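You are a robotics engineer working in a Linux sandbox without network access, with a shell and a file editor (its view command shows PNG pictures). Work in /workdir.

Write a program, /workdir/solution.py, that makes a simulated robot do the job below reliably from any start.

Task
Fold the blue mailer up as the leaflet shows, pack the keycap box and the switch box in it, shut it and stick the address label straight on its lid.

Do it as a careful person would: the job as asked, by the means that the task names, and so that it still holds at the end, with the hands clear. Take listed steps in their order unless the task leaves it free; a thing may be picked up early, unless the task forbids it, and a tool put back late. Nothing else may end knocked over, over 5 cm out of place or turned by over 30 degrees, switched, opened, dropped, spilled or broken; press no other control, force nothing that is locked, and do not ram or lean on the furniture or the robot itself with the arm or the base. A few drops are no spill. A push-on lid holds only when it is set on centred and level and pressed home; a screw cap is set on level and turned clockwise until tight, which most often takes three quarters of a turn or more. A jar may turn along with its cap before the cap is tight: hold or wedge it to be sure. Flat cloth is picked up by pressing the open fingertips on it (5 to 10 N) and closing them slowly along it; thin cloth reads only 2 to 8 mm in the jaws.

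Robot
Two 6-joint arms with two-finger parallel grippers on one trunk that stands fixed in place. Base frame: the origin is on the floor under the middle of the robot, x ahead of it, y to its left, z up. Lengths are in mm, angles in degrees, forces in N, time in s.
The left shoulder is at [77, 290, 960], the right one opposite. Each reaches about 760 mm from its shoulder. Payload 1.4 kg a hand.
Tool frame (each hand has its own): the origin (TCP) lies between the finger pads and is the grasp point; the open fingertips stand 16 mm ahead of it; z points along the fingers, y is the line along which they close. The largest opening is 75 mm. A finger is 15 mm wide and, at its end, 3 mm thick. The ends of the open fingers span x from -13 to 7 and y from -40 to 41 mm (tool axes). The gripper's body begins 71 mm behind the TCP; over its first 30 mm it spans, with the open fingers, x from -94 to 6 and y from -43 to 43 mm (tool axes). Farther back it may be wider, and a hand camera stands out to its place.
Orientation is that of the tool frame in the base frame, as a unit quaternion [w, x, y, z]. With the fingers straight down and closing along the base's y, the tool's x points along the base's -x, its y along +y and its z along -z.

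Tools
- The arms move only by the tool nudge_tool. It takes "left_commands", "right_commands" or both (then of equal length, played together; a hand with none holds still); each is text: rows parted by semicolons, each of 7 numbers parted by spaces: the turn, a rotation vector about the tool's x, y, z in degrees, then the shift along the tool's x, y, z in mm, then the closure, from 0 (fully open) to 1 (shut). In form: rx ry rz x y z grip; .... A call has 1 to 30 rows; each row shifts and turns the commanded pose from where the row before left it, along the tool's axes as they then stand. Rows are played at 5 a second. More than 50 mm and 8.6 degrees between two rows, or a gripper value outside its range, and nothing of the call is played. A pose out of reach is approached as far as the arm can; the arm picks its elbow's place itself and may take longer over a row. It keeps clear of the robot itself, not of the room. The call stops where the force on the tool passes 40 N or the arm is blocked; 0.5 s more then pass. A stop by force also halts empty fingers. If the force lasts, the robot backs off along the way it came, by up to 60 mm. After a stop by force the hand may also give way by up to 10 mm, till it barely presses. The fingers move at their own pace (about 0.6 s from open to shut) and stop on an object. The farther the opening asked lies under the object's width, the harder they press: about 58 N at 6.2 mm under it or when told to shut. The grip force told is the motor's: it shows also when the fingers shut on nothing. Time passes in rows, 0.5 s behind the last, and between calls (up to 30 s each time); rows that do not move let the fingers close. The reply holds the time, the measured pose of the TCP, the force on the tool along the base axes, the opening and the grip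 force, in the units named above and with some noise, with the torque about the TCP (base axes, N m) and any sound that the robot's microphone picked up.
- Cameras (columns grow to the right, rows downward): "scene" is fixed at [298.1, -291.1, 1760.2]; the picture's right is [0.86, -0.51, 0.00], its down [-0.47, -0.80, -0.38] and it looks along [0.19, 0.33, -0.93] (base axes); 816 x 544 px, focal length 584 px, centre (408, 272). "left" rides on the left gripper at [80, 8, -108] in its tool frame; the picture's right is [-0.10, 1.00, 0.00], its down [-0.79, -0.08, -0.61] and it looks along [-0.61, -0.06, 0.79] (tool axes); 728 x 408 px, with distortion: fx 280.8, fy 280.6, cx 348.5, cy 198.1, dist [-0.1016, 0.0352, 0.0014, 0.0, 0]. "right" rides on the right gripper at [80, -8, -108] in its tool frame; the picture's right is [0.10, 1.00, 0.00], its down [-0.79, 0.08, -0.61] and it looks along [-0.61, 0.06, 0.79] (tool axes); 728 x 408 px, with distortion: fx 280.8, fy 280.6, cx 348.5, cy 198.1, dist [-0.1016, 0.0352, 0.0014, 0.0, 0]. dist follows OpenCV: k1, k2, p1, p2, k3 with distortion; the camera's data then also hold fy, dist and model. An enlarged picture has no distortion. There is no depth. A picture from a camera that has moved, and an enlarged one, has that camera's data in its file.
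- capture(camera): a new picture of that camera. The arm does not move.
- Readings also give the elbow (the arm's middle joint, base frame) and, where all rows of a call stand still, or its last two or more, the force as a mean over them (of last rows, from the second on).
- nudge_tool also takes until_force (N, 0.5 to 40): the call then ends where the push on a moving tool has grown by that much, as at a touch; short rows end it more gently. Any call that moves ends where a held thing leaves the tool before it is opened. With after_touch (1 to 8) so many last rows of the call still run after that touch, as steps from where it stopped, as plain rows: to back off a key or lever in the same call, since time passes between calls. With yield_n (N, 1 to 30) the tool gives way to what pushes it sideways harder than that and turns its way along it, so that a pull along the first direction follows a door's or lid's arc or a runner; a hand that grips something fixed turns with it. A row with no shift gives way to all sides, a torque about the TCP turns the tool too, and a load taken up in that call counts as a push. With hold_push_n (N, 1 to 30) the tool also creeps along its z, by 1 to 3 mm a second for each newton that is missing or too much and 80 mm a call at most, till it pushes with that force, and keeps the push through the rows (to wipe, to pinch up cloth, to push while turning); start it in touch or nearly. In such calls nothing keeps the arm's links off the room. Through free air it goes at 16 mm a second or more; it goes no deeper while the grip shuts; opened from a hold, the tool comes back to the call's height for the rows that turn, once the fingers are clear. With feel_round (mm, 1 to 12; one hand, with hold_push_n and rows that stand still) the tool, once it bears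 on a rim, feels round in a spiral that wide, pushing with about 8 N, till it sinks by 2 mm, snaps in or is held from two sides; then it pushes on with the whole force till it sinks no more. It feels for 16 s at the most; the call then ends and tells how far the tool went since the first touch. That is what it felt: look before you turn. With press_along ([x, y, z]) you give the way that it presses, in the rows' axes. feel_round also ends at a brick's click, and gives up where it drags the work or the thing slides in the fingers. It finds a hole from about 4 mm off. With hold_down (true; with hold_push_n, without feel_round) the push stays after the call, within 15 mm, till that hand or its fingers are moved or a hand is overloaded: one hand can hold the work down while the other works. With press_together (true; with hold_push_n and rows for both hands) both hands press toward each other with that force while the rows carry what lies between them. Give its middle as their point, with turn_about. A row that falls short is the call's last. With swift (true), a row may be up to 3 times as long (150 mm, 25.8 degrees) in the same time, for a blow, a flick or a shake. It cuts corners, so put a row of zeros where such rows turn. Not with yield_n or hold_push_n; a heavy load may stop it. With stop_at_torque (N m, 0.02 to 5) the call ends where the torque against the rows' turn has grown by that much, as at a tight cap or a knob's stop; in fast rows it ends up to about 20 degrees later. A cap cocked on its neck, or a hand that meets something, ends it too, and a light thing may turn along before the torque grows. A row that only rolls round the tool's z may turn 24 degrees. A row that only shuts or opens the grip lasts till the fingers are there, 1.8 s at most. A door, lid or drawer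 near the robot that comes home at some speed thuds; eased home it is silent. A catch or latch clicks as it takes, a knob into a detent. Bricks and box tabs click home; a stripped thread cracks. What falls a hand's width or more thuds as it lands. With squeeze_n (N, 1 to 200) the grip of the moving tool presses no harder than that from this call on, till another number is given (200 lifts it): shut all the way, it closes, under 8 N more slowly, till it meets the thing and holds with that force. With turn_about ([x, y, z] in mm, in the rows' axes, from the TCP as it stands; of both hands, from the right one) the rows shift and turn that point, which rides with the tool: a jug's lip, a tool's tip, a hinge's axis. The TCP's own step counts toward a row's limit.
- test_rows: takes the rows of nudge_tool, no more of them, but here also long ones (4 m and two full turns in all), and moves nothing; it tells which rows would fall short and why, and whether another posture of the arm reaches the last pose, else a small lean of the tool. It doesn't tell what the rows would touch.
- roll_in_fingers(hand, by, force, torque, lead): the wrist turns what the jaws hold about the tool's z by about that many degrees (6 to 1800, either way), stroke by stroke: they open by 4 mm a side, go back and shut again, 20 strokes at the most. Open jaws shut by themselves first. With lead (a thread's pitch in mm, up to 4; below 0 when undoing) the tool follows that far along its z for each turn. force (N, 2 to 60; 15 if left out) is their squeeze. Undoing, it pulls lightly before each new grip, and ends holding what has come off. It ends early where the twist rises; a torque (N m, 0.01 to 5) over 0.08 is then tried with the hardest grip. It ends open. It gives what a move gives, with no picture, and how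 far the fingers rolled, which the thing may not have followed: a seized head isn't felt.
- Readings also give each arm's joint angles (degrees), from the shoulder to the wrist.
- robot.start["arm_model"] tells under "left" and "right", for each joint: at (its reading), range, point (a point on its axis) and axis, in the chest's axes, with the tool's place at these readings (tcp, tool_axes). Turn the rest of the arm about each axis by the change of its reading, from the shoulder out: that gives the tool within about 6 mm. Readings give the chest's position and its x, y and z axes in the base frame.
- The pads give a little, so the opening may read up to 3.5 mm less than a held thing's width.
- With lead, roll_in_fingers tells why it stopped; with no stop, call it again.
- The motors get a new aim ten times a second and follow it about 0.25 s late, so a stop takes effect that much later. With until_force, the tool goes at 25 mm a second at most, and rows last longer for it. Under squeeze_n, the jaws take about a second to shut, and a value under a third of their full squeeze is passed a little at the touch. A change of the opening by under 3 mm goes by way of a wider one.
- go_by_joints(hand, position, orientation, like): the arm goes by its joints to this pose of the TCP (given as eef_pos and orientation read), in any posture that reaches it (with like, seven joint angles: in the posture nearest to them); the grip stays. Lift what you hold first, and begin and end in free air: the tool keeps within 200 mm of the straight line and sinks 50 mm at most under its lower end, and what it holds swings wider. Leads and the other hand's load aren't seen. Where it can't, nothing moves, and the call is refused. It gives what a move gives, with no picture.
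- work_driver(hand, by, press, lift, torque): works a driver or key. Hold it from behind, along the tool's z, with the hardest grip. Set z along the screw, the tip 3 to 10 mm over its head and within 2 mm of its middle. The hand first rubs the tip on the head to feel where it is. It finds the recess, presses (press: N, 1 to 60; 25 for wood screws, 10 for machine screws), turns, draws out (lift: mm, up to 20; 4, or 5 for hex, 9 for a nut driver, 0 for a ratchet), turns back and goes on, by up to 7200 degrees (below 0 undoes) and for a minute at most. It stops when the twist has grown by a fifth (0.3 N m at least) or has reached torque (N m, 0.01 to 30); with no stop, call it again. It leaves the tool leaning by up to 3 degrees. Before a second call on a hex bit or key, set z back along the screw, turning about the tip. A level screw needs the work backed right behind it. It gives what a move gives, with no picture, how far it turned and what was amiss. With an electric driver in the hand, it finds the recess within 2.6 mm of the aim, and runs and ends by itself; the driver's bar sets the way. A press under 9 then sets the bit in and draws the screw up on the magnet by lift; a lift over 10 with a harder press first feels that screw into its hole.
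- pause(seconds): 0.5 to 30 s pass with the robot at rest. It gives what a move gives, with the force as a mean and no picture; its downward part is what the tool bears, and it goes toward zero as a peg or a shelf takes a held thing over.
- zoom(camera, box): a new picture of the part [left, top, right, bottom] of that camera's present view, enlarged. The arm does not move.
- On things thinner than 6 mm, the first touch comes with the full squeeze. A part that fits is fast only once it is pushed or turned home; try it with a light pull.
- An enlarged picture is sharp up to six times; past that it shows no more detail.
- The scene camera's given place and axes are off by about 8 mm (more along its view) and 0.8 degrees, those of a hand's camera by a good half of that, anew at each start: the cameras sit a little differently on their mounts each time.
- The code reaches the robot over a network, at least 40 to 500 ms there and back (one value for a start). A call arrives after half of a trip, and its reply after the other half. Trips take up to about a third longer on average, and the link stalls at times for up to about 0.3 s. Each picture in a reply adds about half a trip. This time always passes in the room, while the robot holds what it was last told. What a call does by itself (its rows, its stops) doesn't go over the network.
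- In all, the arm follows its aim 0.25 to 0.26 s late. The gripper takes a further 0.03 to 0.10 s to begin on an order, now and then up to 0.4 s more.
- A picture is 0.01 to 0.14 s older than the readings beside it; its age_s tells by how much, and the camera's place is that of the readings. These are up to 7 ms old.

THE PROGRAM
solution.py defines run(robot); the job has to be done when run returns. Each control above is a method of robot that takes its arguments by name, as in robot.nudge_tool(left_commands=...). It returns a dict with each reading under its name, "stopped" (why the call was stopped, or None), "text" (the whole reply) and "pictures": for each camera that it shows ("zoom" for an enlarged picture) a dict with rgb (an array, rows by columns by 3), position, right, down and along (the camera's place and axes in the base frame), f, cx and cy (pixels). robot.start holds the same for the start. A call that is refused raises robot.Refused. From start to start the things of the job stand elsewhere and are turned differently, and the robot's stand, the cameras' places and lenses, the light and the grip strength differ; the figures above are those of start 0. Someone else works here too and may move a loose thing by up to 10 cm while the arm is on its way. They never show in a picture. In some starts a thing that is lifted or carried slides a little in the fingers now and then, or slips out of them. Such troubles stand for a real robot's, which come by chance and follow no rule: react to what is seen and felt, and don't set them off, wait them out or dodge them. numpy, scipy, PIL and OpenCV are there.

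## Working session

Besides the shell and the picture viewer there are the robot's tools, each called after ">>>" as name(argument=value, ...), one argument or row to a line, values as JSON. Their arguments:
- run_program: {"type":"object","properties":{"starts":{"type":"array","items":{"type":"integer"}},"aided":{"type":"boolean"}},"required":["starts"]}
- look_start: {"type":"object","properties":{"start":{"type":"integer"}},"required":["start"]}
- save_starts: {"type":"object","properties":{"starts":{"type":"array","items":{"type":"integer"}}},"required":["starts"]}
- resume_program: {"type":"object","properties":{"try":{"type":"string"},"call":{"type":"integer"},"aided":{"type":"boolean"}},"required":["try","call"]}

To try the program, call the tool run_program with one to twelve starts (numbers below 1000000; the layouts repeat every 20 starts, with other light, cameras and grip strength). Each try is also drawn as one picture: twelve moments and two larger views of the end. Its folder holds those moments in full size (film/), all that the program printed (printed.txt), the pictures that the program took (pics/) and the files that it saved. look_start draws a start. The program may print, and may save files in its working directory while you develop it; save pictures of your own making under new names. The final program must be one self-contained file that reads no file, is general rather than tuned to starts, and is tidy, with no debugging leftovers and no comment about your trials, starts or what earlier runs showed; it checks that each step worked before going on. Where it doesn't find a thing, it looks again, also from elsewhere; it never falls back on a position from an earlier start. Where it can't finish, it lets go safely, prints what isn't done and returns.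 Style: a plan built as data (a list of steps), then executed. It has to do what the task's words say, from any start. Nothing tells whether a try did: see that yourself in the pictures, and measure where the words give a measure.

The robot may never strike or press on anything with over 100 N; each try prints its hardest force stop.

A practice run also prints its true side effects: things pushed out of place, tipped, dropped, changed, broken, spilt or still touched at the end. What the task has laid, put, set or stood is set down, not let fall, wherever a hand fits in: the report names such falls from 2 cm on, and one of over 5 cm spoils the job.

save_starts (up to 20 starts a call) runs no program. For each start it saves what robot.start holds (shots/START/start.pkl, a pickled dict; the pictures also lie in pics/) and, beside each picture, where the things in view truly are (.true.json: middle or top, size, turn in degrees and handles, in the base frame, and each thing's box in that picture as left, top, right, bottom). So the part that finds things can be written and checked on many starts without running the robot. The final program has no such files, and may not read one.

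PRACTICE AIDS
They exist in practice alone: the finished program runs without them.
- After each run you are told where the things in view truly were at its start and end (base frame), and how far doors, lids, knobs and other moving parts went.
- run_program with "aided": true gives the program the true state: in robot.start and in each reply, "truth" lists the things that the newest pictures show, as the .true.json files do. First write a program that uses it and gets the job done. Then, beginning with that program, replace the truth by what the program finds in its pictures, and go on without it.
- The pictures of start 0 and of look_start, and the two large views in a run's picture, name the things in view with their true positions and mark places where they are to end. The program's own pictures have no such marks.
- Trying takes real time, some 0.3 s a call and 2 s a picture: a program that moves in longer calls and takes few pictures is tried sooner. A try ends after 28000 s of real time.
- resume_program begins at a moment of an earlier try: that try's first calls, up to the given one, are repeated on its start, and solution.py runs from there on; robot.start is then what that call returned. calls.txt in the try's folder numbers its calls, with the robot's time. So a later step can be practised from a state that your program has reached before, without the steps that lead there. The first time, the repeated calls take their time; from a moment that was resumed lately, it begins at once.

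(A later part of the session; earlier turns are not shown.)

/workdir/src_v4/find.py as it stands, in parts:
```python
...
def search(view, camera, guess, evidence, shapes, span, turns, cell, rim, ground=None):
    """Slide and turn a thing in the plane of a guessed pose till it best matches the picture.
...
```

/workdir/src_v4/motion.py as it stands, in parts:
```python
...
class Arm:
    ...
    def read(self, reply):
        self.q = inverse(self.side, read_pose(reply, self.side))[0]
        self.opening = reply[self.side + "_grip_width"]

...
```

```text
truly, parts that move: blue mailer left outer wall turns from 90 (shut) to 0 (open) degrees: -0 at the start, -0.1 to 91.2 on the way, 89.5 at the end; blue mailer left wall top turns from 90 (shut) to 0 (open) degrees: -0 at the start, -0 to 95.5 on the way, 83.7 at the end; blue mailer left inner wall turns from 90 (shut) to 0 (open) degrees: -0 at the start, -0 to 109.2 on the way, 95.5 at the end; blue mailer left front ear turns from 90 (shut) to 0 (open) degrees: -0 at the start, -22.9 to 164 on the way, 89.4 at the end; blue mailer left back ear turns from 90 (shut) to 0 (open) degrees: 0 at the start, -4.3 to 155.9 on the way, 89.4 at the end; blue mailer front wall turns from 90 (shut) to 0 (open) degrees: 0 at the start, 0 to 144.7 on the way, 89.1 at the end; blue mailer back wall turns from 90 (shut) to 0 (open) degrees: -0 at the start, -0.1 to 137.7 on the way, 91.3 at the end; blue mailer left lid wing turns from 90 (shut) to 0 (open) degrees: 0 at the start, -1 to 165.9 on the way, 93.5 at the end

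start 36: the program ran to its end; ended at 1163 s after 584 calls; force stops 1, the hardest at 40 N; side effects: none; picture: runs/119_start36/film.png
truly, at the start (base frame, mm): blue mailer middle [410.0, 18.0, 741.0], turned -62.0 degrees; keycap box middle [628.0, 242.0, 748.0], turned -110.0 degrees; blue mailer inside top [413.0, 20.0, 743.0], turned -62.0 degrees; switch box middle [400.0, -291.0, 748.0], turned 157.0 degrees; address label middle [600.0, -189.0, 815.0], turned -68.0 degrees; blue mailer left wall top middle [345.0, 143.0, 741.0], turned to -0.0 degrees (shut 90.0, open 0.0); blue mailer left outer wall middle [359.0, 115.0, 741.0], turned to -0.0 degrees (shut 90.0, open 0.0); blue mailer left inner wall middle [330.0, 171.0, 741.0], turned to -0.0 degrees (shut 90.0, open 0.0); blue mailer left front ear middle [295.0, 70.0, 741.0], turned to -0.0 degrees (shut 90.0, open 0.0); blue mailer left back ear middle [433.0, 142.0, 741.0], turned to 0.0 degrees (shut 90.0, open 0.0); blue mailer front wall middle [340.0, -18.0, 741.0], turned to 0.0 degrees (shut 90.0, open 0.0); blue mailer back wall middle [480.0, 55.0, 741.0], turned to -0.0 degrees (shut 90.0, open 0.0); blue mailer left lid wing middle [507.0, 170.0, 741.0], turned to 0.0 degrees (shut 90.0, open 0.0); blue mailer right front ear middle [387.0, -105.0, 741.0], turned to -0.0 degrees (shut 90.0, open 0.0); blue mailer lid middle [548.0, 91.0, 741.0], turned to -0.0 degrees (shut 90.0, open 0.0); blue mailer right outer wall middle [460.0, -78.0, 741.0], turned to -0.0 degrees (shut 90.0, open 0.0)
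truly, at the end (base frame, mm): blue mailer middle [408.0, 43.0, 741.0], turned -59.0 degrees; keycap box middle [395.0, 72.0, 751.0], turned -58.0 degrees; blue mailer inside top [411.0, 45.0, 743.0], turned -59.0 degrees; switch box middle [431.0, 25.0, 751.0], turned 121.0 degrees; address label middle [600.0, -189.0, 815.0], turned -68.0 degrees; blue mailer left wall top middle [368.0, 109.0, 799.0], turned to 84.3 degrees (shut 90.0, open 0.0); blue mailer left lid wing middle [373.0, 101.0, 776.0], turned to 92.9 degrees (shut 90.0, open 0.0); blue mailer left inner wall middle [370.0, 106.0, 772.0], turned to 95.0 degrees (shut 90.0, open 0.0); blue mailer left outer wall middle [366.0, 112.0, 770.0], turned to 89.5 degrees (shut 90.0, open 0.0); blue mailer lid middle [408.0, 43.0, 796.0], turned to 91.4 degrees (shut 90.0, open 0.0); blue mailer front wall middle [364.0, 16.0, 770.0], turned to 89.1 degrees (shut 90.0, open 0.0); blue mailer tuck flap middle [367.0, 18.0, 769.0], turned to 88.2 degrees (shut 90.0, open 0.0); blue mailer back wall middle [450.0, 69.0, 770.0], turned to 91.3 degrees (shut 90.0, open 0.0); blue mailer right lid wing middle [444.0, -14.0, 776.0], turned to 94.1 degrees (shut 90.0, open 0.0); blue mailer right wall top middle [448.0, -23.0, 799.0], turned to 83.8 degrees (shut 90.0, open 0.0); blue mailer right inner wall middle [446.0, -20.0, 772.0], turned to 95.4 degrees (shut 90.0, open 0.0)
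truly, parts that move: blue mailer left wall top turns from 90 (shut) to 0 (open) degrees: -0 at the start, -0.1 to 85.6 on the way, 84.3 at the end; blue mailer left outer wall turns from 90 (shut) to 0 (open) degrees: -0 at the start, -0.1 to 91 on the way, 89.5 at the end; blue mailer left inner wall turns from 90 (shut) to 0 (open) degrees: -0 at the start, -0.1 to 110.1 on the way, 95 at the end; blue mailer left front ear turns from 90 (shut) to 0 (open) degrees: -0 at the start, -19.2 to 162.4 on the way, 89.4 at the end; blue mailer left back ear turns from 90 (shut) to 0 (open) degrees: 0 at the start, -0.9 to 154 on the way, 89.4 at the end; blue mailer front wall turns from 90 (shut) to 0 (open) degrees: 0 at the start, 0 to 143.3 on the way, 89.1 at the end; blue mailer back wall turns from 90 (shut) to 0 (open) degrees: -0 at the start, -0.1 to 138.1 on the way, 91.3 at the end; blue mailer left lid wing turns from 90 (shut) to 0 (open) degrees: 0 at the start, -0.2 to 165.2 on the way, 92.9 at the end

start 37: the program ran to its end; ended at 1042 s after 475 calls; force stops 0; side effects: none; picture: runs/119_start37/film.png
truly, at the start (base frame, mm): blue mailer middle [391.0, -27.0, 741.0], turned -98.0 degrees; keycap box middle [557.0, 157.0, 748.0], turned 163.0 degrees; blue mailer inside top [395.0, -27.0, 743.0], turned -98.0 degrees; switch box middle [278.0, -253.0, 748.0], turned 6.0 degrees; address label middle [465.0, -260.0, 815.0], turned -75.0 degrees; yellow plug middle [295.0, 388.0, 748.0], turned 90.0 degrees; green plug middle [247.0, 388.0, 748.0], turned 90.0 degrees; red plug middle [343.0, 364.0, 748.0], turned 90.0 degrees; blue plug middle [391.0, 364.0, 748.0], turned 90.0 degrees; blue mailer right inner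 wall middle [368.0, -197.0, 741.0], turned to -0.0 degrees (shut 90.0, open 0.0); blue mailer right wall top middle [373.0, -166.0, 741.0], turned to -0.0 degrees (shut 90.0, open 0.0); blue mailer right outer wall middle [377.0, -135.0, 741.0], turned to -0.0 degrees (shut 90.0, open 0.0); blue mailer right front ear middle [301.0, -114.0, 741.0], turned to -0.0 degrees (shut 90.0, open 0.0); label feeder middle [506.0, -248.0, 777.0], turned -75.0 degrees; blue mailer right back ear middle [455.0, -135.0, 741.0], turned to 0.0 degrees (shut 90.0, open 0.0); blue mailer front wall middle [313.0, -16.0, 741.0], turned to 0.0 degrees (shut 90.0, open 0.0)
truly, at the end (base frame, mm): blue mailer middle [441.0, 60.0, 741.0], turned -71.0 degrees; blue mailer inside top [444.0, 62.0, 743.0], turned -71.0 degrees; address label middle [443.0, 33.0, 798.0], turned -72.0 degrees; blue plug middle [391.0, 364.0, 748.0], turned 90.0 degrees; label feeder middle [506.0, -248.0, 777.0], turned -75.0 degrees; chip heat sink middle [495.0, -495.0, 748.0], turned -90.0 degrees; processor middle [495.0, -565.0, 757.0], turned -90.0 degrees; processor rest middle [495.0, -565.0, 747.0], turned -90.0 degrees; cooler fan middle [605.0, -475.0, 747.0], turned -90.0 degrees; processor cooler middle [605.0, -565.0, 761.0], turned -90.0 degrees; blue mailer left wall top middle [416.0, 133.0, 799.0], turned to 84.4 degrees (shut 90.0, open 0.0)
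truly, parts that move: blue mailer right inner wall turns from 90 (shut) to 0 (open) degrees: -0 at the start, -0 to 111.3 on the way, 94 at the end; blue mailer right wall top turns from 90 (shut) to 0 (open) degrees: -0 at the start, -0 to 97.5 on the way, 85.3 at the end; blue mailer right outer wall turns from 90 (shut) to 0 (open) degrees: -0 at the start, -0 to 90.5 on the way, 89.5 at the end; blue mailer right front ear turns from 90 (shut) to 0 (open) degrees: -0 at the start, -17.6 to 164.9 on the way, 89.4 at the end; blue mailer right back ear turns from 90 (shut) to 0 (open) degrees: 0 at the start, -0.9 to 148.3 on the way, 89.4 at the end; blue mailer front wall turns from 90 (shut) to 0 (open) degrees: 0 at the start, 0 to 142.7 on the way, 89.1 at the end; blue mailer right lid wing turns from 90 (shut) to 0 (open) degrees: 0 at the start, -2.2 to 166.1 on the way, 93.8 at the end; blue mailer back wall turns from 90 (shut) to 0 (open) degrees: -0 at the start, -0.1 to 138.7 on the way, 89.7 at the end

start 38: the program ran to its end; ended at 1165 s after 577 calls; force stops 0; side effects: post label is still touched; picture: runs/119_start38/film.png
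truly, at the start (base frame, mm): blue mailer middle [321.0, 25.0, 741.0], turned -71.0 degrees; keycap box middle [460.0, 270.0, 748.0], turned -4.0 degrees; blue mailer inside top [324.0, 26.0, 743.0], turned -71.0 degrees; switch box middle [276.0, -189.0, 748.0], turned -133.0 degrees; address label middle [519.0, -200.0, 815.0], turned -73.0 degrees; blue mailer right front ear middle [280.0, -94.0, 741.0], turned to -0.0 degrees (shut 90.0, open 0.0); blue mailer right wall top middle [367.0, -108.0, 741.0], turned to -0.0 degrees (shut 90.0, open 0.0); blue mailer right outer wall middle [357.0, -78.0, 741.0], turned to -0.0 degrees (shut 90.0, open 0.0); blue mailer right inner wall middle [378.0, -137.0, 741.0], turned to -0.0 degrees (shut 90.0, open 0.0); blue mailer right back ear middle [427.0, -42.0, 741.0], turned to 0.0 degrees (shut 90.0, open 0.0); blue mailer left outer wall middle [284.0, 128.0, 741.0], turned to -0.0 degrees (shut 90.0, open 0.0); blue mailer front wall middle [246.0, -1.0, 741.0], turned to 0.0 degrees (shut 90.0, open 0.0); blue mailer left wall top middle [274.0, 158.0, 741.0], turned to -0.0 degrees (shut 90.0, open 0.0); blue mailer left back ear middle [361.0, 144.0, 741.0], turned to 0.0 degrees (shut 90.0, open 0.0); blue mailer left inner wall middle [263.0, 187.0, 741.0], turned to -0.0 degrees (shut 90.0, open 0.0); blue mailer left front ear middle [215.0, 93.0, 741.0], turned to -0.0 degrees (shut 90.0, open 0.0)
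truly, at the end (base frame, mm): blue mailer middle [420.0, 61.0, 741.0], turned -73.0 degrees; address label middle [514.0, -202.0, 872.0], turned -73.0 degrees; blue mailer lid middle [430.0, 64.0, 801.0], turned to 94.4 degrees (shut 90.0, open 0.0); blue mailer tuck flap middle [379.0, 48.0, 780.0], turned to 83.7 degrees (shut 90.0, open 0.0); blue mailer left wall top middle [397.0, 135.0, 799.0], turned to 80.6 degrees (shut 90.0, open 0.0); blue mailer left lid wing middle [408.0, 128.0, 781.0], turned to 94.4 degrees (shut 90.0, open 0.0); blue mailer back wall middle [472.0, 77.0, 770.0], turned to 82.0 degrees (shut 90.0, open 0.0); blue mailer front wall middle [372.0, 46.0, 770.0], turned to 89.1 degrees (shut 90.0, open 0.0); blue mailer right wall top middle [444.0, -13.0, 799.0], turned to 81.0 degrees (shut 90.0, open 0.0); blue mailer left inner wall middle [399.0, 131.0, 772.0], turned to 98.6 degrees (shut 90.0, open 0.0); blue mailer right lid wing middle [448.0, -1.0, 781.0], turned to 94.8 degrees (shut 90.0, open 0.0); blue mailer left outer wall middle [396.0, 138.0, 770.0], turned to 89.6 degrees (shut 90.0, open 0.0); blue mailer left front ear middle [370.0, 126.0, 769.0], turned to 89.4 degrees (shut 90.0, open 0.0); blue mailer right inner wall middle [442.0, -9.0, 772.0], turned to 98.2 degrees (shut 90.0, open 0.0); blue mailer right back ear middle [474.0, -3.0, 771.0], turned to 89.7 degrees (shut 90.0, open 0.0); blue mailer right outer wall middle [445.0, -16.0, 770.0], turned to 89.5 degrees (shut 90.0, open 0.0)
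truly, parts that move: blue mailer right front ear turns from 90 (shut) to 0 (open) degrees: -0 at the start, -14.3 to 164 on the way, 89.5 at the end; blue mailer right wall top turns from 90 (shut) to 0 (open) degrees: -0 at the start, -0 to 91.2 on the way, 81 at the end; blue mailer right outer wall turns from 90 (shut) to 0 (open) degrees: -0 at the start, -0.1 to 90.6 on the way, 89.5 at the end; blue mailer right inner wall turns from 90 (shut) to 0 (open) degrees: -0 at the start, -0 to 111.7 on the way, 98.2 at the end; blue mailer right back ear turns from 90 (shut) to 0 (open) degrees: 0 at the start, -5.1 to 151.3 on the way, 89.7 at the end; blue mailer left outer wall turns from 90 (shut) to 0 (open) degrees: -0 at the start, -0 to 92.3 on the way, 89.6 at the end; blue mailer front wall turns from 90 (shut) to 0 (open) degrees: 0 at the start, 0 to 141.6 on the way, 89.1 at the end; blue mailer left wall top turns from 90 (shut) to 0 (open) degrees: -0 at the start, -0 to 90.7 on the way, 80.6 at the end
```

```bash
cd /workdir && ./sum; grep -h "label  " runs/119*/log.txt; cat tmp/dryall.txt
```

```text
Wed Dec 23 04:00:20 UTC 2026
119_start20: ## 4 bend the front wall's edge up call 33 t 40.9 cpu 5
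      TROUBLE 4 Trouble("the flap doesn't stay up") ['bend_flap:raise Trouble("the flap doesn\'t stay up"']
      TROUBLE 4 Trouble("the flap doesn't stay up") ['bend_flap:raise Trouble("the flap doesn\'t stay up"']
      TROUBLE 4 Trouble("the flap doesn't stay up") ['bend_flap:raise Trouble("the flap doesn\'t stay up"']
119_start23: ## 13 pack the keycap box call 457 t 929.3 cpu 60
      TROUBLE 9 Trouble('an ear sprang back') ['fold_ears:self.confirm(other, [f"{side} {wall} ear', 'confirm:raise Trouble(complaint)']
      ! 408 ['heard: click', 'stopped in row 6 (left hand): the arm was blocked; the commanded pose is now the measured one']
      ! 461 ['stopped in row 14 (left hand): the force on the tool passed its limit at 40 N (the readings are from after the stop); the commanded pose is now the measured one']
      TROUBLE 13 Stopped('the left arm was stopped (stopped in row 14 (left hand): the force on the tool passed its limit at 40 N (the readings are from after the stop); the commanded pose is now the measured one)') ['pack:side, frame, 
      ! 470 ['stopped in row 14 (left hand): the force on the tool passed its limit at 43 N (the readings are from after the stop); the commanded pose is now the measured one']
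      TROUBLE 13 Stopped('the left arm was stopped (stopped in row 14 (left hand): the force on the tool passed its limit at 43 N (the readings are from after the stop); the commanded pose is now the measured one)') ['pack:side, frame, 
      ! 479 ['stopped in row 14 (left hand): the force on the tool passed its limit at 46 N (the readings are from after the stop); the commanded pose is now the measured one']
      TROUBLE 13 Stopped('the left arm was stopped (stopped in row 14 (left hand): the force on the tool passed its limit at 46 N (the readings are from after the stop); the commanded pose is now the measured one)') ['pack:side, frame, 
119_start24: ## 13 pack the keycap box call 379 t 748.9 cpu 66
      ! 79 ['left hand out of reach, approached as far as the arm can: row 3 (row 3: the arm would meet the other arm; short by 20.0 mm and 0.0 degrees)']
      TROUBLE 5 Stopped('the left arm was stopped (out of reach)') ['raise_front:self.stroke(side, [way[-5].but(-4 * Y), ', 'stroke:self.move(side, [aim.placed(self.arms[si', 'move:self.play(side, self.steps(side, aims, s']
      TROUBLE 13 Trouble("the keycap box isn't in sight") ['pack:self.sight_box(name)', 'sight_box:raise Trouble(f"the {name} isn\'t in sigh']
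      TROUBLE 13 Trouble("the keycap box isn't in sight") ['pack:self.sight_box(name)', 'sight_box:raise Trouble(f"the {name} isn\'t in sigh']
      TROUBLE 13 Trouble("the keycap box isn't in sight") ['pack:self.sight_box(name)', 'sight_box:raise Trouble(f"the {name} isn\'t in sigh']
119_start25: ## 7 lift the lid call 649 t 1267.2 cpu 80
      ! 187 ['stopped in row 5 (right hand): the force on the tool passed its limit at 40 N (the readings are from after the stop); the commanded pose is now the measured one']
      TROUBLE 4 Stopped('the right arm was stopped (stopped in row 5 (right hand): the force on the tool passed its limit at 40 N (the readings are from after the stop); the commanded pose is now the measured one)') ['bend_flap:opening 
      TROUBLE 4 Trouble("the flap doesn't stay up") ['bend_flap:raise Trouble("the flap doesn\'t stay up"']
      TROUBLE 6 Trouble("the flap doesn't stay up") ['bend_flap:raise Trouble("the flap doesn\'t stay up"']
119_start26: ## 22 DONE call 514 t 921.2 cpu 68
      TROUBLE 14 Trouble("the switch box isn't between the jaws") ['pack:self.pick_box(name, side, frame, lean)', 'pick_box:raise Trouble(f"the {name} isn\'t between']
119_start30: ## 22 DONE call 510 t 1126.2 cpu 71
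119_start31: ## 22 DONE call 537 t 1088.2 cpu 69
119_start32: ## 17 fold the left wing in call 641 t 1182.5 cpu 61
      TROUBLE 4 Trouble("the flap doesn't stay up") ['bend_flap:raise Trouble("the flap doesn\'t stay up"']
      TROUBLE 14 Trouble("the switch box isn't between the jaws") ['pack:self.pick_box(name, side, frame, lean)', 'pick_box:raise Trouble(f"the {name} isn\'t between']
119_start33: ## 22 DONE call 544 t 1049.5 cpu 89
      ! 295 ['heard: click', 'stopped in row 7 (right hand): the arm was blocked; the commanded pose is now the measured one']
      TROUBLE 13 Trouble("the mailer isn't where it was") ['pack:self.put_box(name, side, way)', 'put_box:self.approach(side, way)', 'approach:raise Trouble("the mailer isn\'t where it']
      TROUBLE 14 Trouble("the switch box isn't between the jaws") ['pack:self.pick_box(name, side, frame, lean)', 'pick_box:raise Trouble(f"the {name} isn\'t between']
      TROUBLE 14 Trouble("the switch box isn't between the jaws") ['pack:self.pick_box(name, side, frame, lean)', 'pick_box:raise Trouble(f"the {name} isn\'t between']
119_start36: ## 19 take the label call 584 t 1162.3 cpu 67
      ! 99 ['stopped in row 12 (right hand): the force on the tool passed its limit at 40 N (the readings are from after the stop); the commanded pose is now the measured one']
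      TROUBLE 4 Stopped('the right arm was stopped (stopped in row 12 (right hand): the force on the tool passed its limit at 40 N (the readings are from after the stop); the commanded pose is now the measured one)') ['bend_flap:opening
      TROUBLE 6 Trouble("the flap doesn't stay up") ['bend_flap:raise Trouble("the flap doesn\'t stay up"']
119_start37: ## 22 DONE call 475 t 1040.4 cpu 87
      TROUBLE 19 Trouble("the mailer didn't come along") ['take_label:self.bring(label_work(*self.labelling))', 'bring:self.shift(work, site.place)', 'shift:return move(handle, work)']
119_start38: ## 20 lay the label on the lid call 577 t 1164.0 cpu 75
      TROUBLE 6 Trouble("the flap doesn't stay up") ['bend_flap:raise Trouble("the flap doesn\'t stay up"']
      TROUBLE 14 Trouble("the switch box isn't where it was") ['pack:side, frame, lean = self.grip_for(name, ', 'grip_for:self.slide_box(name, lambda sites: rooms', 'slide_box:self.approach_box(name, hold.side, hold.']
      TROUBLE 16 Trouble('the flap caught on something') ['fold_wing:self.lead(side, sweep, 70)', 'lead:raise Trouble("the flap caught on someth']
     label  {'centre': [393.0, 68.0, 798.0], 'yaw': -60.0, 'tilt': 3} rel 23,-4,57 -1.0 {'lid': 91, 'front': 89}
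     label  {'centre': [409.0, 19.0, 797.0], 'yaw': -69.0, 'tilt': 3} rel 20,-3,56 -1.0 {'front': 89}
     label  {'centre': [431.0, 36.0, 798.0], 'yaw': -67.0, 'tilt': 3} rel 21,-4,57 -1.0 {'front': 88}
     label  {'centre': [407.0, 42.0, 798.0], 'yaw': -68.0, 'tilt': 3} rel 24,-5,57 -1.0 {'lid': 91, 'front': 89}
     label  {'centre': [443.0, 33.0, 798.0], 'yaw': -72.0, 'tilt': 3} rel 26,-7,57 -1.0 {}
1 cpu 46 robot s 802 
  start: 
  calibrate left arm: 
  calibrate right arm: 
  find boxes and label: 
  bend front wall's edge up: <00l> [350,130,-97]:12
  raise front wall: <01r> [349,130,-97]:16
  stand tuck flap up: <00l> [275,130,-90]:16 [290,115,-67]:16
  lift lid: [290,115,-67]:16 <00l> [275,145,-60]:16
  raise back wall: <00l> [395,160,-67]:16
  fold left ears in: [485,70,-67]:16
  fold right ears in: [380,205,-75]:16
  fold left side: <0> [305,55,-127]:7 !r361[12, -3, 69, 85]
  fold right side: <1> [305,250,-60]:4:2.0clut,2.3clut,3.0clut [350,235,-67]:-2:2.0clut,0.1feed !l117[18, 121, -12, 551]
  pack keycap box: slidel[  40. -100.]:0 [380,70,-90]:16 !l117[18, 121, -12, 32] !l55[26, 128, -26, 503]
  pack switch box: slidel[ 40. 140.]:0
  fold tuck flap over: <1r> [380,70,-90]:13 !r514[-2, 193, 103, 25]
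  fold right wing in: <01> [470,100,-90]:16 !r183[2, 177, 148, 224]
  fold left wing in: <00> [425,85,-82]:16
  shut lid: <l> [380,55,-67]:16
  take label: <10> [410,70,-67]:16
  lay label on lid: 
  press label on: 
2 cpu 107 robot s 845 
  start: 
  calibrate left arm: 
  calibrate right arm: 
  find boxes and label: 
  bend front wall's edge up: NOROOM:0 slidel[-20.  40.]:0 !r153[18, 26, -3, 399] slider[ 20. -40.]:0 !r55[21, 47, -3, 407] !r414[28, 62, -3, 434] TROUBLE there is no room on the table for this @[203, 154]
  raise front wall: NOROOM:0 TROUBLE there is no room on the table for this @[225, 154]
  stand tuck flap up: <00l> [237,105,-79]:-0:0.0clut,0.1clut
  lift lid: [237,105,-79]:14 <10l> [260,130,-56]:4:card-keyc,2.0clut
  raise back wall: <10l> NOROOM:0 slidel[20.  0.]:0 [260,130,-56]:16 <00l> [380,130,-71]:-6:1.1feed,1.1labe,card-keyc !r153[64, 130, -1, 56] !r276[64, 130, -1, 53]
  fold left ears in: [455,130,-86]:16 [455,115,-79]:12
  fold right ears in: [440,175,-101]:4:card-clut,0.0feed,0.2feed,1.0j6
  fold left side: <0> [320,55,-124]:9
  fold right side: <1> [410,250,-79]:2:0.1feed,2.0clut,card-keyc,0.1labe
  pack keycap box: !l117[21, 120, 45, -33] slidel[-60.   0.]:0 !l117[21, 74, 30, -27] slidel[ -20. -140.]:0 !l55[23, 67, 34, -16] !l414[23, 67, 48, -16] [395,130,-86]:16
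  pack switch box: slider[  0. 160.]:0
  fold tuck flap over: <1r> [380,70,-94]:16
  fold right wing in: <03> [350,130,-124]:16
  fold left wing in: <12> [395,100,-94]:16
  shut lid: <l> [380,85,-64]:16
  take label: <14> [425,85,-64]:16
  lay label on lid: !l117[21, 128, 66, -11]
  press label on: 
11 cpu 39 robot s 780 
  start: 
  calibrate left arm: 
  calibrate right arm: 
  find boxes and label: !r117[25, 139, -9, 469] slider[-80. -40.]:0
  bend front wall's edge up: <00l> [367,11,-82]:16
  raise front wall: <00r> [367,11,-82]:16
  stand tuck flap up: <00l> [290,40,-67]:16
  lift lid: [290,40,-67]:16 <00l> [305,70,-67]:16
  raise back wall: <00l> [395,130,-82]:16
  fold left ears in: [395,40,-97]:16
  fold right ears in: [380,145,-74]:16
  fold left side: <0> [335,-5,-127]:13
  fold right side: <0> [335,205,-52]:16 [380,-5,-97]:9 !r117[29, 40, 0, 201]
  pack keycap box: 
  pack switch box: slider[60.  0.]:0
  fold tuck flap over: <0r> [380,-5,-97]:16
  fold right wing in: <01> [350,25,-112]:15
  fold left wing in: <00> [380,70,-74]:16
  shut lid: <l> [380,70,-67]:16
  take label: <10> [410,70,-67]:16
  lay label on lid: 
  press label on: 
```

```bash
cd /workdir && TO=5 W=150 ./show 4 20 | head -50; for s in 20 23 24 25 26 30 31 32 33 36 37 38; do echo -n "$s: "; grep '^##' runs/119_start$s/log.txt | awk '{for(i=1;i<=NF;i++) if($i=="t") t=$(i+1); if(NR>1) printf "%d:%d ", n, t-p; p=t; n=$2} END{print ""}'; done
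```

```text
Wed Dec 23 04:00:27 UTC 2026
=== runs/119_start20
## 4 bend the front wall's edge up call 33 t 40.9 cpu 5
   chose (22,25,'left')
  35 l 99-0 437,76,-122 err -5,-3,0 
   site 425,100,-122 16
  38 s 214-0 428,90,-122 err -5,-3,0 
  41 l 92-0 429,90,-122 err -5,-3,0 
     left pinch 44 aim -25,-68,13 is -21,-59,-0 lag [ 0.   2.7  0.8 -1.8 -1.9 -0.3] w 0.0 F -5,2,9
  46 l 84-0 419,95,-122 err -4,-5,0 
     left pinch 49 aim -25,-68,13 is -23,-60,3 lag [ 0.1  2.8  0.9 -2.6 -2.4 -0.7] w 18.9 F 1,-0,8
  51 l 76-0 410,100,-121 err -4,-5,-0 
     left pinch 54 aim -25,-68,13 is -23,-61,2 lag [ 0.   2.4  1.  -2.8 -2.6 -0.8] w 14.7 F -5,3,9
  56 l 72-1 401,105,-121 err -4,-5,0 
     left pinch 59 aim -25,-68,13 is -23,-62,1 lag [ 0.   2.4  0.3 -2.1 -2.3 -0.4] w 5.0 F 0,1,9
  61 l 68-0 391,111,-120 err -4,-5,0 
   chose (22,25,'left')
  63 l 82-1 390,110,-120 err -5,-6,-0 
   site 425,100,-120 16
  66 s 173-0 404,107,-120 err -5,-4,0 
  69 l 72-0 405,108,-120 err -4,-3,0 
     left pinch 72 aim -25,-68,13 is -23,-61,1 lag [ 0.1  2.3  0.8 -2.7 -2.3 -0.2] w 5.3 F 1,-0,5
  74 l 71-1 396,111,-120 err -5,-5,0 
   chose (22,25,'left')
  76 l 80-1 396,110,-120 err -5,-6,0 
   site 425,100,-120 16
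  79 s 185-0 410,106,-119 err -5,-4,1 
  82 l 78-0 410,106,-119 err -5,-4,1 
     left pinch 85 aim -25,-68,13 is -20,-60,-0 lag [-0.3  2.5  0.5 -1.8 -2.  -0.7] w 0.2 F 2,-0,6
  87 l 71-1 401,110,-119 err -4,-6,-0 
     left pinch 90 aim -25,-68,13 is -23,-60,2 lag [-0.2  2.6  0.4 -2.1 -2.9 -0.5] w 15.4 F -3,3,10
  92 l 69-1 391,114,-118 err -4,-6,-0 
   chose (22,25,'left')
  94 l 86-1 391,114,-118 err -4,-6,-0 
   site 425,100,-118 16
  97 s 179-0 406,108,-118 err -4,-4,-0 
  100 l 71-0 406,108,-118 err -5,-5,-0 
     left pinch 103 aim -25,-68,13 is -21,-61,1 lag [-0.1  2.5  0.5 -2.4 -2.  -0.4] w 8.0 F -5,2,9
  105 l 71-1 397,112,-118 err -4,-6,-0 
   chose (22,25,'left')
  107 l 81-1 396,111,-118 err -5,-7,-0 
   site 425,100,-118 16
  110 s 189-0 412,106,-118 err -4,-4,0 
  113 l 83-0 412,106,-118 err -4,-4,0 
     left pinch 116 aim -25,-68,13 is -21,-56,2 lag [-0.1  2.8  0.7 -1.8 -2.  -0.3] w 12.2 F -4,2,7
  118 l 74-0 405,107,-118 err -5,-6,0 
     left pinch 121 aim -25,-68,13 is -22,-59,-0 lag [-0.1  2.   1.  -2.3 -2.3 -0.6] w 0.0 F -2,2,7
  123 l 70-1 395,111,-117 err -4,-6,-0 
   chose (22,25,'left')
  125 l 85-1 394,111,-117 err -5,-6,-0 
20: 0:2 1:23 2:15 3:0 
23: 0:3 1:22 2:19 3:24 4:240 5:27 6:246 7:43 8:32 9:86 10:47 11:64 12:71 
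24: 0:2 1:20 2:15 3:0 4:54 5:83 6:286 7:43 8:30 9:48 10:39 11:63 12:60 
25: 0:3 1:20 2:20 3:0 4:737 5:31 6:454 
26: 0:2 1:17 2:17 3:0 4:50 5:38 6:279 7:35 8:31 9:45 10:42 11:61 12:54 13:23 14:43 15:27 16:24 17:22 18:54 19:16 20:18 21:17 
30: 0:3 1:26 2:24 3:0 4:63 5:41 6:286 7:47 8:35 9:57 10:51 11:76 12:72 13:28 14:26 15:51 16:32 17:57 18:61 19:28 20:26 21:26 
31: 0:2 1:24 2:21 3:14 4:139 5:39 6:208 7:38 8:33 9:48 10:50 11:71 12:58 13:41 14:38 15:49 16:29 17:49 18:53 19:28 20:23 21:22 
32: 0:3 1:19 2:18 3:0 4:391 5:26 6:311 7:39 8:30 9:49 10:43 11:60 12:46 13:24 14:40 15:32 16:44 
33: 0:2 1:21 2:18 3:0 4:63 5:28 6:169 7:55 8:38 9:51 10:46 11:70 12:73 13:109 14:73 15:28 16:48 17:37 18:36 19:31 20:23 21:21 
36: 0:3 1:18 2:21 3:0 4:204 5:44 6:348 7:53 8:31 9:45 10:44 11:52 12:58 13:38 14:23 15:33 16:47 17:39 18:54 
37: 0:2 1:26 2:21 3:0 4:64 5:30 6:222 7:38 8:33 9:50 10:54 11:76 12:71 13:50 14:26 15:50 16:34 17:38 18:50 19:44 20:25 21:25 
38: 0:3 1:19 2:23 3:0 4:112 5:27 6:370 7:42 8:31 9:48 10:47 11:74 12:50 13:27 14:61 15:45 16:75 17:38 18:34 19:29 
```

View /workdir/runs/119_start26/film.png

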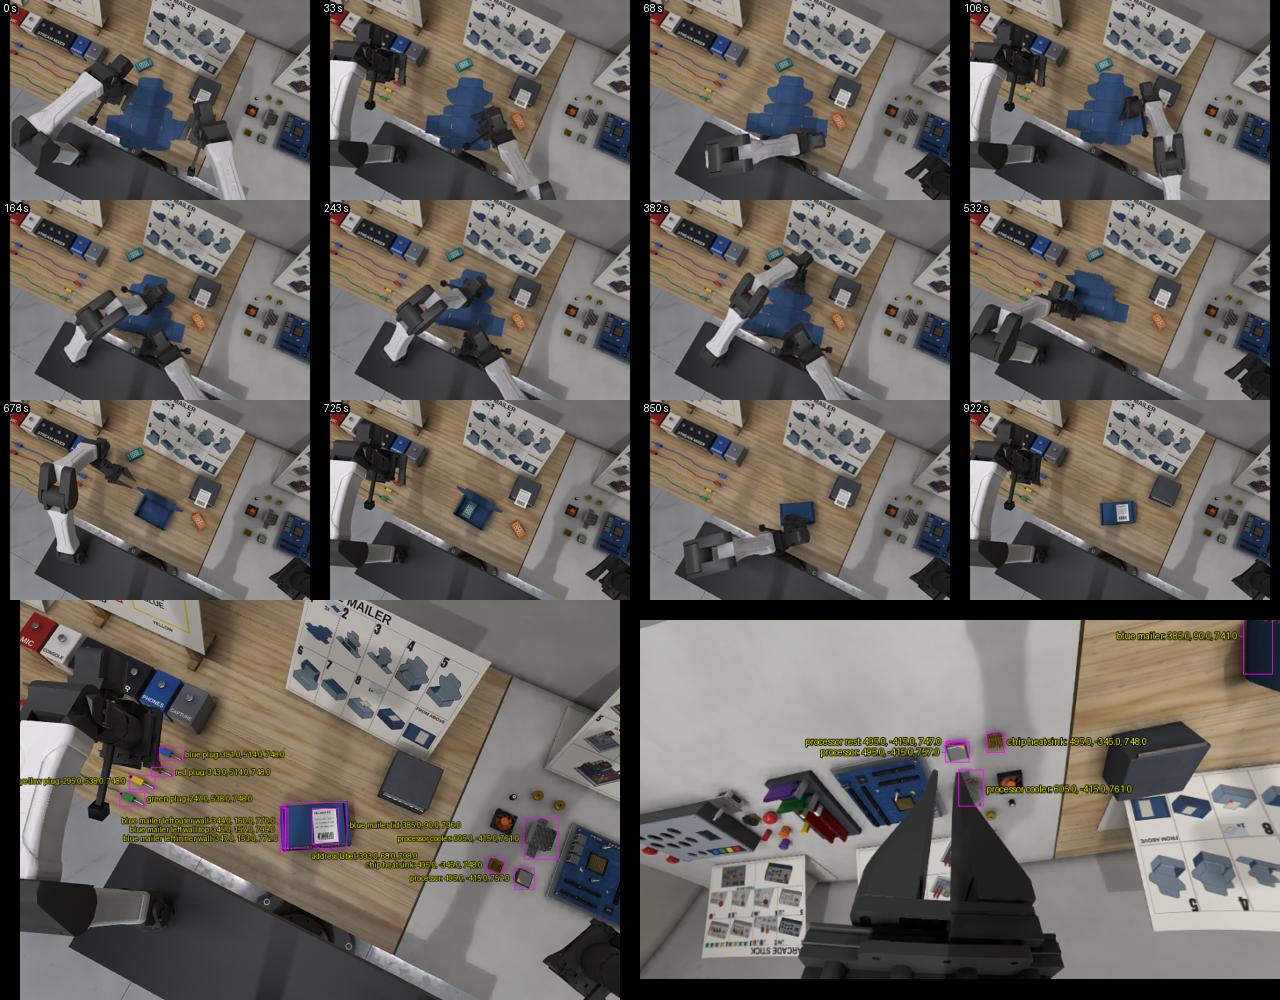

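```bash
cd /workdir && cat > tmp/nips.py <<'E'
import glob,re,sys
for d in sorted(glob.glob(f'runs/{sys.argv[1]}_*')):
    L=open(d+'/log.txt').read().split('## ')
    for blk in L:
        if blk[:2] in('4 ','6 '):
            f='front' if blk[0]=='4' else 'tuck';out=[];ls=blk.splitlines();a=0
            for i,l in enumerate(ls):
                if 'chose' in l and not out: out.append(l.split()[1])
                if 'pinch' in l:
                    w=float(re.search(r' w (\S+)',l).group(1));m=re.search(f+r'=(-?\d+)',ls[i+1]) if i+1<len(ls) else None
                    out.append(f'{w:.0f}'+(f'>{m.group(1)}' if m else ''))
            print(d[-2:],f[0],' '.join(out))
E
python3 tmp/nips.py 119; sed -n '/^## 6 /,/^## 7 /p' runs/119_start26/log.txt | cut -c1-130 | head -44
```

```text
20 f (22,25,'left') 0 19 15 5 5 0 15 8 12 0 11 10 1 10 14 14 4 11 16 0 15 8 10 15 11 8 0 12 14 12 7 12 8 0 11 0 11 6 7 0 0 9 6 0 0 0 11 0 7 0 5 12 14 0 12 14 14 0 17 24
23 f (22,25,'left') 23 0 19 5 4 0 30 12>3 16 14 19 0 0 20 24 17 0 48>9 46>14
23 t (40,25,'left') 2 0 0 0 0 1 0 2 0>3 0 1 0>6 46>18 45>31 42>36 36>40 2>40
24 f (22,-25,'left') 37>4 60>10 40 54 53>13
24 t (40,25,'left') 2 0 0 1 0 0 0 3 0 0 0 0 0 2 0 0>5 0 47>17 46>25 42>36 36>43 2>67
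## 6 stand the tuck flap up call 84 t 125.7 cpu 12
   chose (40,25,'left')
  87 r 93-17 324,115,-71 err -4,-7,-0 LFE=0/-9 RFE=0/-9
     right pinch 91 aim 42,-53,30 is 43,-54,28 lag [ 0.  -0.6  0.2  0.1  0.3  0.1] w 2.4 F 2,3,-0
   site 290,115,-79 16
  93 s 246-0 290,118,-78 err -6,-5,-0 front=86/85 LFE=0/-9 RFE=0/-9
  96 l 90-0 290,118,-78 err -6,-6,-0 RFE=0/-9
     left pinch 99 aim -25,215,22 is -27,192,0 lag [-0.1  2.5  1.7  4.6 -2.5  0.6] w 0.0 F 2,-1,9
  101 l 96-0 295,122,-78 err -8,-4,-0 RFE=0/-9
     left pinch 104 aim -25,215,22 is -27,196,0 lag [ 0.1  2.2  1.9  5.4 -2.5  0.9] w 0.2 F 3,-2,9
  106 l 98-0 301,124,-78 err -8,-4,0 RFE=0/-9
     left pinch 109 aim -25,215,22 is -26,198,-0 lag [ 0.3  2.   2.4  5.5 -2.5  1. ] w 0.0 F 4,-2,6
  111 l 97-0 303,126,-78 err -8,-4,0 RFE=0/-9
     left pinch 114 aim -25,215,22 is -27,193,-0 lag [ 0.1  2.6  1.9  4.6 -2.3  0.9] w 0.0 F 3,-1,7
  116 l 97-0 308,129,-77 err -8,-4,-0 RFE=0/-9
     left pinch 119 aim -25,215,22 is -25,198,0 lag [ 0.2  2.1  2.3  6.  -2.5  1. ] w 0.0 F 5,-0,6
  121 l 97-0 313,131,-77 err -8,-4,-0 RFE=0/-9
     left pinch 124 aim -25,215,22 is -26,199,-0 lag [ 0.3  2.1  2.2  6.5 -2.5  1.2] w 0.0 F 5,-0,5
  126 l 99-0 316,132,-77 err -8,-5,0 RFE=0/-9
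     left pinch 129 aim -25,215,22 is -28,194,0 lag [ 0.1  2.6  1.7  5.5 -2.7  0.9] w 0.0 F 3,-1,7
  131 l 101-0 320,134,-77 err -8,-4,0 front=83/84 RFE=0/-9
     left pinch 134 aim -25,215,22 is -27,198,-0 lag [ 0.3  2.2  2.1  6.3 -2.6  1.2] w 0.0 F 4,-1,6
  136 l 99-0 324,136,-76 err -8,-4,-0 RFE=0/-9
   chose (40,25,'left')
  138 r 151-20 324,135,-77 err -8,-5,-1 front=86/84 RFE=0/-9
     right pinch 143 aim 42,-53,30 is 42,-54,29 lag [ 0.1 -0.7  0.2 -0.3 -0.1 -0.2] w 2.7 F 1,0,0
   site 290,115,-77 16
  146 s 247-0 292,115,-77 err -7,-5,0 LFE=0/-9 RFE=0/-9
  149 l 97-0 292,115,-77 err -7,-5,0 RFE=0/-9
     left pinch 152 aim -25,215,22 is -27,197,0 lag [ 0.3  2.2  1.9  5.2 -2.5  0.8] w 0.0 F 2,-2,6
  154 l 97-0 295,118,-77 err -8,-5,0 RFE=0/-9
     left pinch 157 aim -25,215,22 is -29,195,0 lag [ 0.3  2.5  1.5  5.4 -2.5  0.9] w 0.0 F 3,-2,7
  159 l 97-0 298,120,-77 err -8,-4,-1 RFE=0/-9
     left pinch 162 aim -25,215,22 is -27,198,0 lag [ 0.3  2.   2.1  5.7 -2.7  1.2] w 0.0 F 4,-0,5
  164 l 98-0 302,122,-76 err -8,-4,-0 RFE=0/-9
     left pinch 167 aim -25,215,22 is -27,199,0 lag [ 0.4  2.1  2.   6.  -2.5  1.2] w 0.0 F 5,-0,6
  169 l 99-0 306,124,-76 err -9,-5,0 RFE=0/-9
     left pinch 172 aim -25,215,22 is -28,198,2 lag [ 0.4  2.7  1.5  6.2 -2.6  1.4] w 4.9 F 4,-1,4
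  174 l 99-0 305,126,-76 err -8,-4,0 tuck=5/7 RFE=0/-9
     left pinch 177 aim -25,215,22 is -27,199,0 lag [ 0.4  2.2  1.8  6.4 -2.5  1.3] w 0.0 F 4,-1,5
  179 l 100-0 302,126,-76 err -8,-4,-1 RFE=0/-9
     left pinch 182 aim -25,215,22 is -24,213,15 lag [ 0.8  2.9  2.7  7.8 -4.2  1.8] w 47.3 F 5,0,7
  184 l 95-0 296,125,-76 err -8,-3,-1 tuck=16/20 RFE=0/-9
     left pinch 187 aim -25,215,22 is -26,212,14 lag [ 0.8  2.9  2.4  7.7 -4.4  1.6] w 45.1 F 6,0,8Traceback (most recent call last):
  File "/workdir/tmp/nips.py", line 10, in <module>
    w=float(re.search(r' w (\S+)',l).group(1));m=re.search(f+r'=(-?\d+)',ls[i+1]) if i+1<len(ls) else None
            ^^^^^^^^^^^^^^^^^^^^^^^^^^^^^^
AttributeError: 'NoneType' object has no attribute 'group'
```

```bash
cd /workdir && sed -i "s/if 'pinch' in l:/if ' pinch ' in l and ' w ' in l and ',-53,' not in l:/" tmp/nips.py; python3 tmp/nips.py 119 | tail -n +6; for b in 105 108; do python3 tmp/nips.py $b; done; ls runs | cut -c1-3 | uniq -c | awk '$1>1{printf "%s:%s ",$2,$1}'; diff <(sed -n '/^def nip/,/^def front_push/p' src_v1/strokes.py) <(sed -n '/^def nip/,/^def front_push/p' src/strokes.py); grep -n -A28 "def bend_flap" src_v1/job.py
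```

```text
25 f (18,25,'right') 20 16 20 17 3 0 8 10 7 12 0 0 23 11 16 22 0 19 16 19 20 11 0 0 18 20 16 10 0 30 0 16 14 16 1 10 23 21 27 18 23 54>4 53 48>9 54 53>13
25 t (40,25,'left') 0 0 0>-4 0 0 0 0 0 0 0 0 0>5 0>9 0 47>19 46>25 44>34 42>38 40>40 3>68
26 f (22,-25,'left') 41>4 30 54>8 53>12
26 t (40,25,'left') 0 0 0 0 0 0 0 0 0 0 0 0 5>5 0 47>16 45>32 42>36 36>42 3>66
30 f (22,25,'left') 39>3 33 53>8 54>11
30 t (40,25,'left') 0 0 0 0 0 0 0>6 0 0 47>18 45>30 42>37 39>41 34>45 2>67
31 f (22,25,'left') 21 12 12 22 22 0 15 53>7 53>10 54
31 t (40,25,'left') 0 0>3 0 0 0 0 0 0 0 0 0>7 39>20 33>38 3>66
32 f (22,25,'left') 6 0 15 3 0 0 7 12 16 0 10 0 14 14 14 8 11 0 15 12 32 54>8 54>12
32 t (40,25,'left') 0 0 0 0 0 0 0 0 0 0 0 0 0>5 0 48>17 41>26 34>39 3>38
33 f (22,25,'right') 47>7 40 53>10 53>13
33 t (40,25,'right') 0 0 0 0>10 47>16 46>23 44>30 42>33 39>41 35>45 3>68
36 f (18,-25,'left') 17 8 23 45 14 24 13>4 1 53 56 60>6 53>9 54 39 54
36 t (40,25,'left') 0 0 0 0 0 0 0 0 0 0 0 0 0>3 0>0 0>4 0 0 0 28>22 23>52
37 f (22,25,'left') 16>6 29 54>11 53>13
37 t (40,25,'right') 0 0 0 0 0 0 0>3 48>17 46>26 42>36 39>41 36>46 3>67
38 f (22,25,'left') 28 27 16 36 10 53>7 53>11 44>15
38 t (40,25,'left') 0 0 0 0 0 0 0 0>3 0 0 0 0 0 0 1 2>0 47>16 46>28 43>34 41>38 3>68
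t0 f (22,25,'left') 0 0 14 51>6 50>12
t0 t (40,25,'left') 0 0 0 0 0 0 0 13 0 0 0 0 0 0 0 0 0 0 0 8 0 0 0 25>12 34>34 15>34
10 f (22,25,'left') 54>6 53>11
10 t (40,25,'left') 35>22 31>38 2>68
16 f (22,25,'left') 0 35>4 19 14 43>14
17 f (22,25,'right') 0 19 19 0 0 0 0 13 29 43>10 41>16
17 t (40,25,'right') 7>11 34>29 2>29
18 f (22,25,'left') 53>7 48>13
18 t (40,25,'left') 40>17 29>40 2>68
t3 f (22,25,'left') 0 0 34>5 54>10 53
t3 t (40,25,'left') 0>12 32>34 2>68
t4 f (22,-25,'left') 0 0 27 0 0 0 0 29 0 0 0 24 22 0 0 0 0 6 31>3 43>10 42>16
t4 t (40,25,'left') 0 14>3 0 32>23 2>23
t6 f (22,-25,'left') 0 14 36>6 28 47>12
t6 t (40,25,'left') 0 18 15>6 47>18 42>35 36>41 2>41
004:3 005:2 019:2 076:10 077:4 098:10 105:8 109:4 119:12 1,5c1,5
< def nip(side, flap, behind, tilt, span, opening, force):
<     """One fingertip on the card behind a flap's crease, the other a span away from it at the flap's edge."""
<     x, finger = {"front": (25, 1), "tuck": (0, -1)}[flap]
<     point = (x, PANELS[flap][1][1] + finger * behind, 1.5)
<     return hand(side, point, (90, finger * tilt, 0), span, finger).but(opening=opening, force=-force * Z)
---
> def nip(side, flap, x, tilt, opening=0.0, force=13.0):
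>     """One fingertip presses on the card behind a flap's crease, the other is beyond its edge; the hand tilts about the first."""
>     inward, behind = {"front": (1, 12), "tuck": (-1, 14)}[flap]
>     point = (x, PANELS[flap][1][1] + inward * behind, 1.5)
>     return hand(side, point, (90, inward * tilt, 0), opening or 64, inward).but(opening=opening, force=-force * Z)
8c8,17
< def front_push(side):
---
> def nip_landing(side, flap, x, slant=-3.0):
>     down = nip(side, flap, x, slant, JAWS)
>     return [down.but(z * Z) for z in (55, 6, 1)] + [down, down]
> 
> 
> def nip_levering(side, flap, x, slant, tilt):
>     return [nip(side, flap, x, t) for t in [slant] + list(np.arange(slant, tilt, 2.0)) + [tilt] * 4]
> 
> 
> def front_push(side, lean, now):
```

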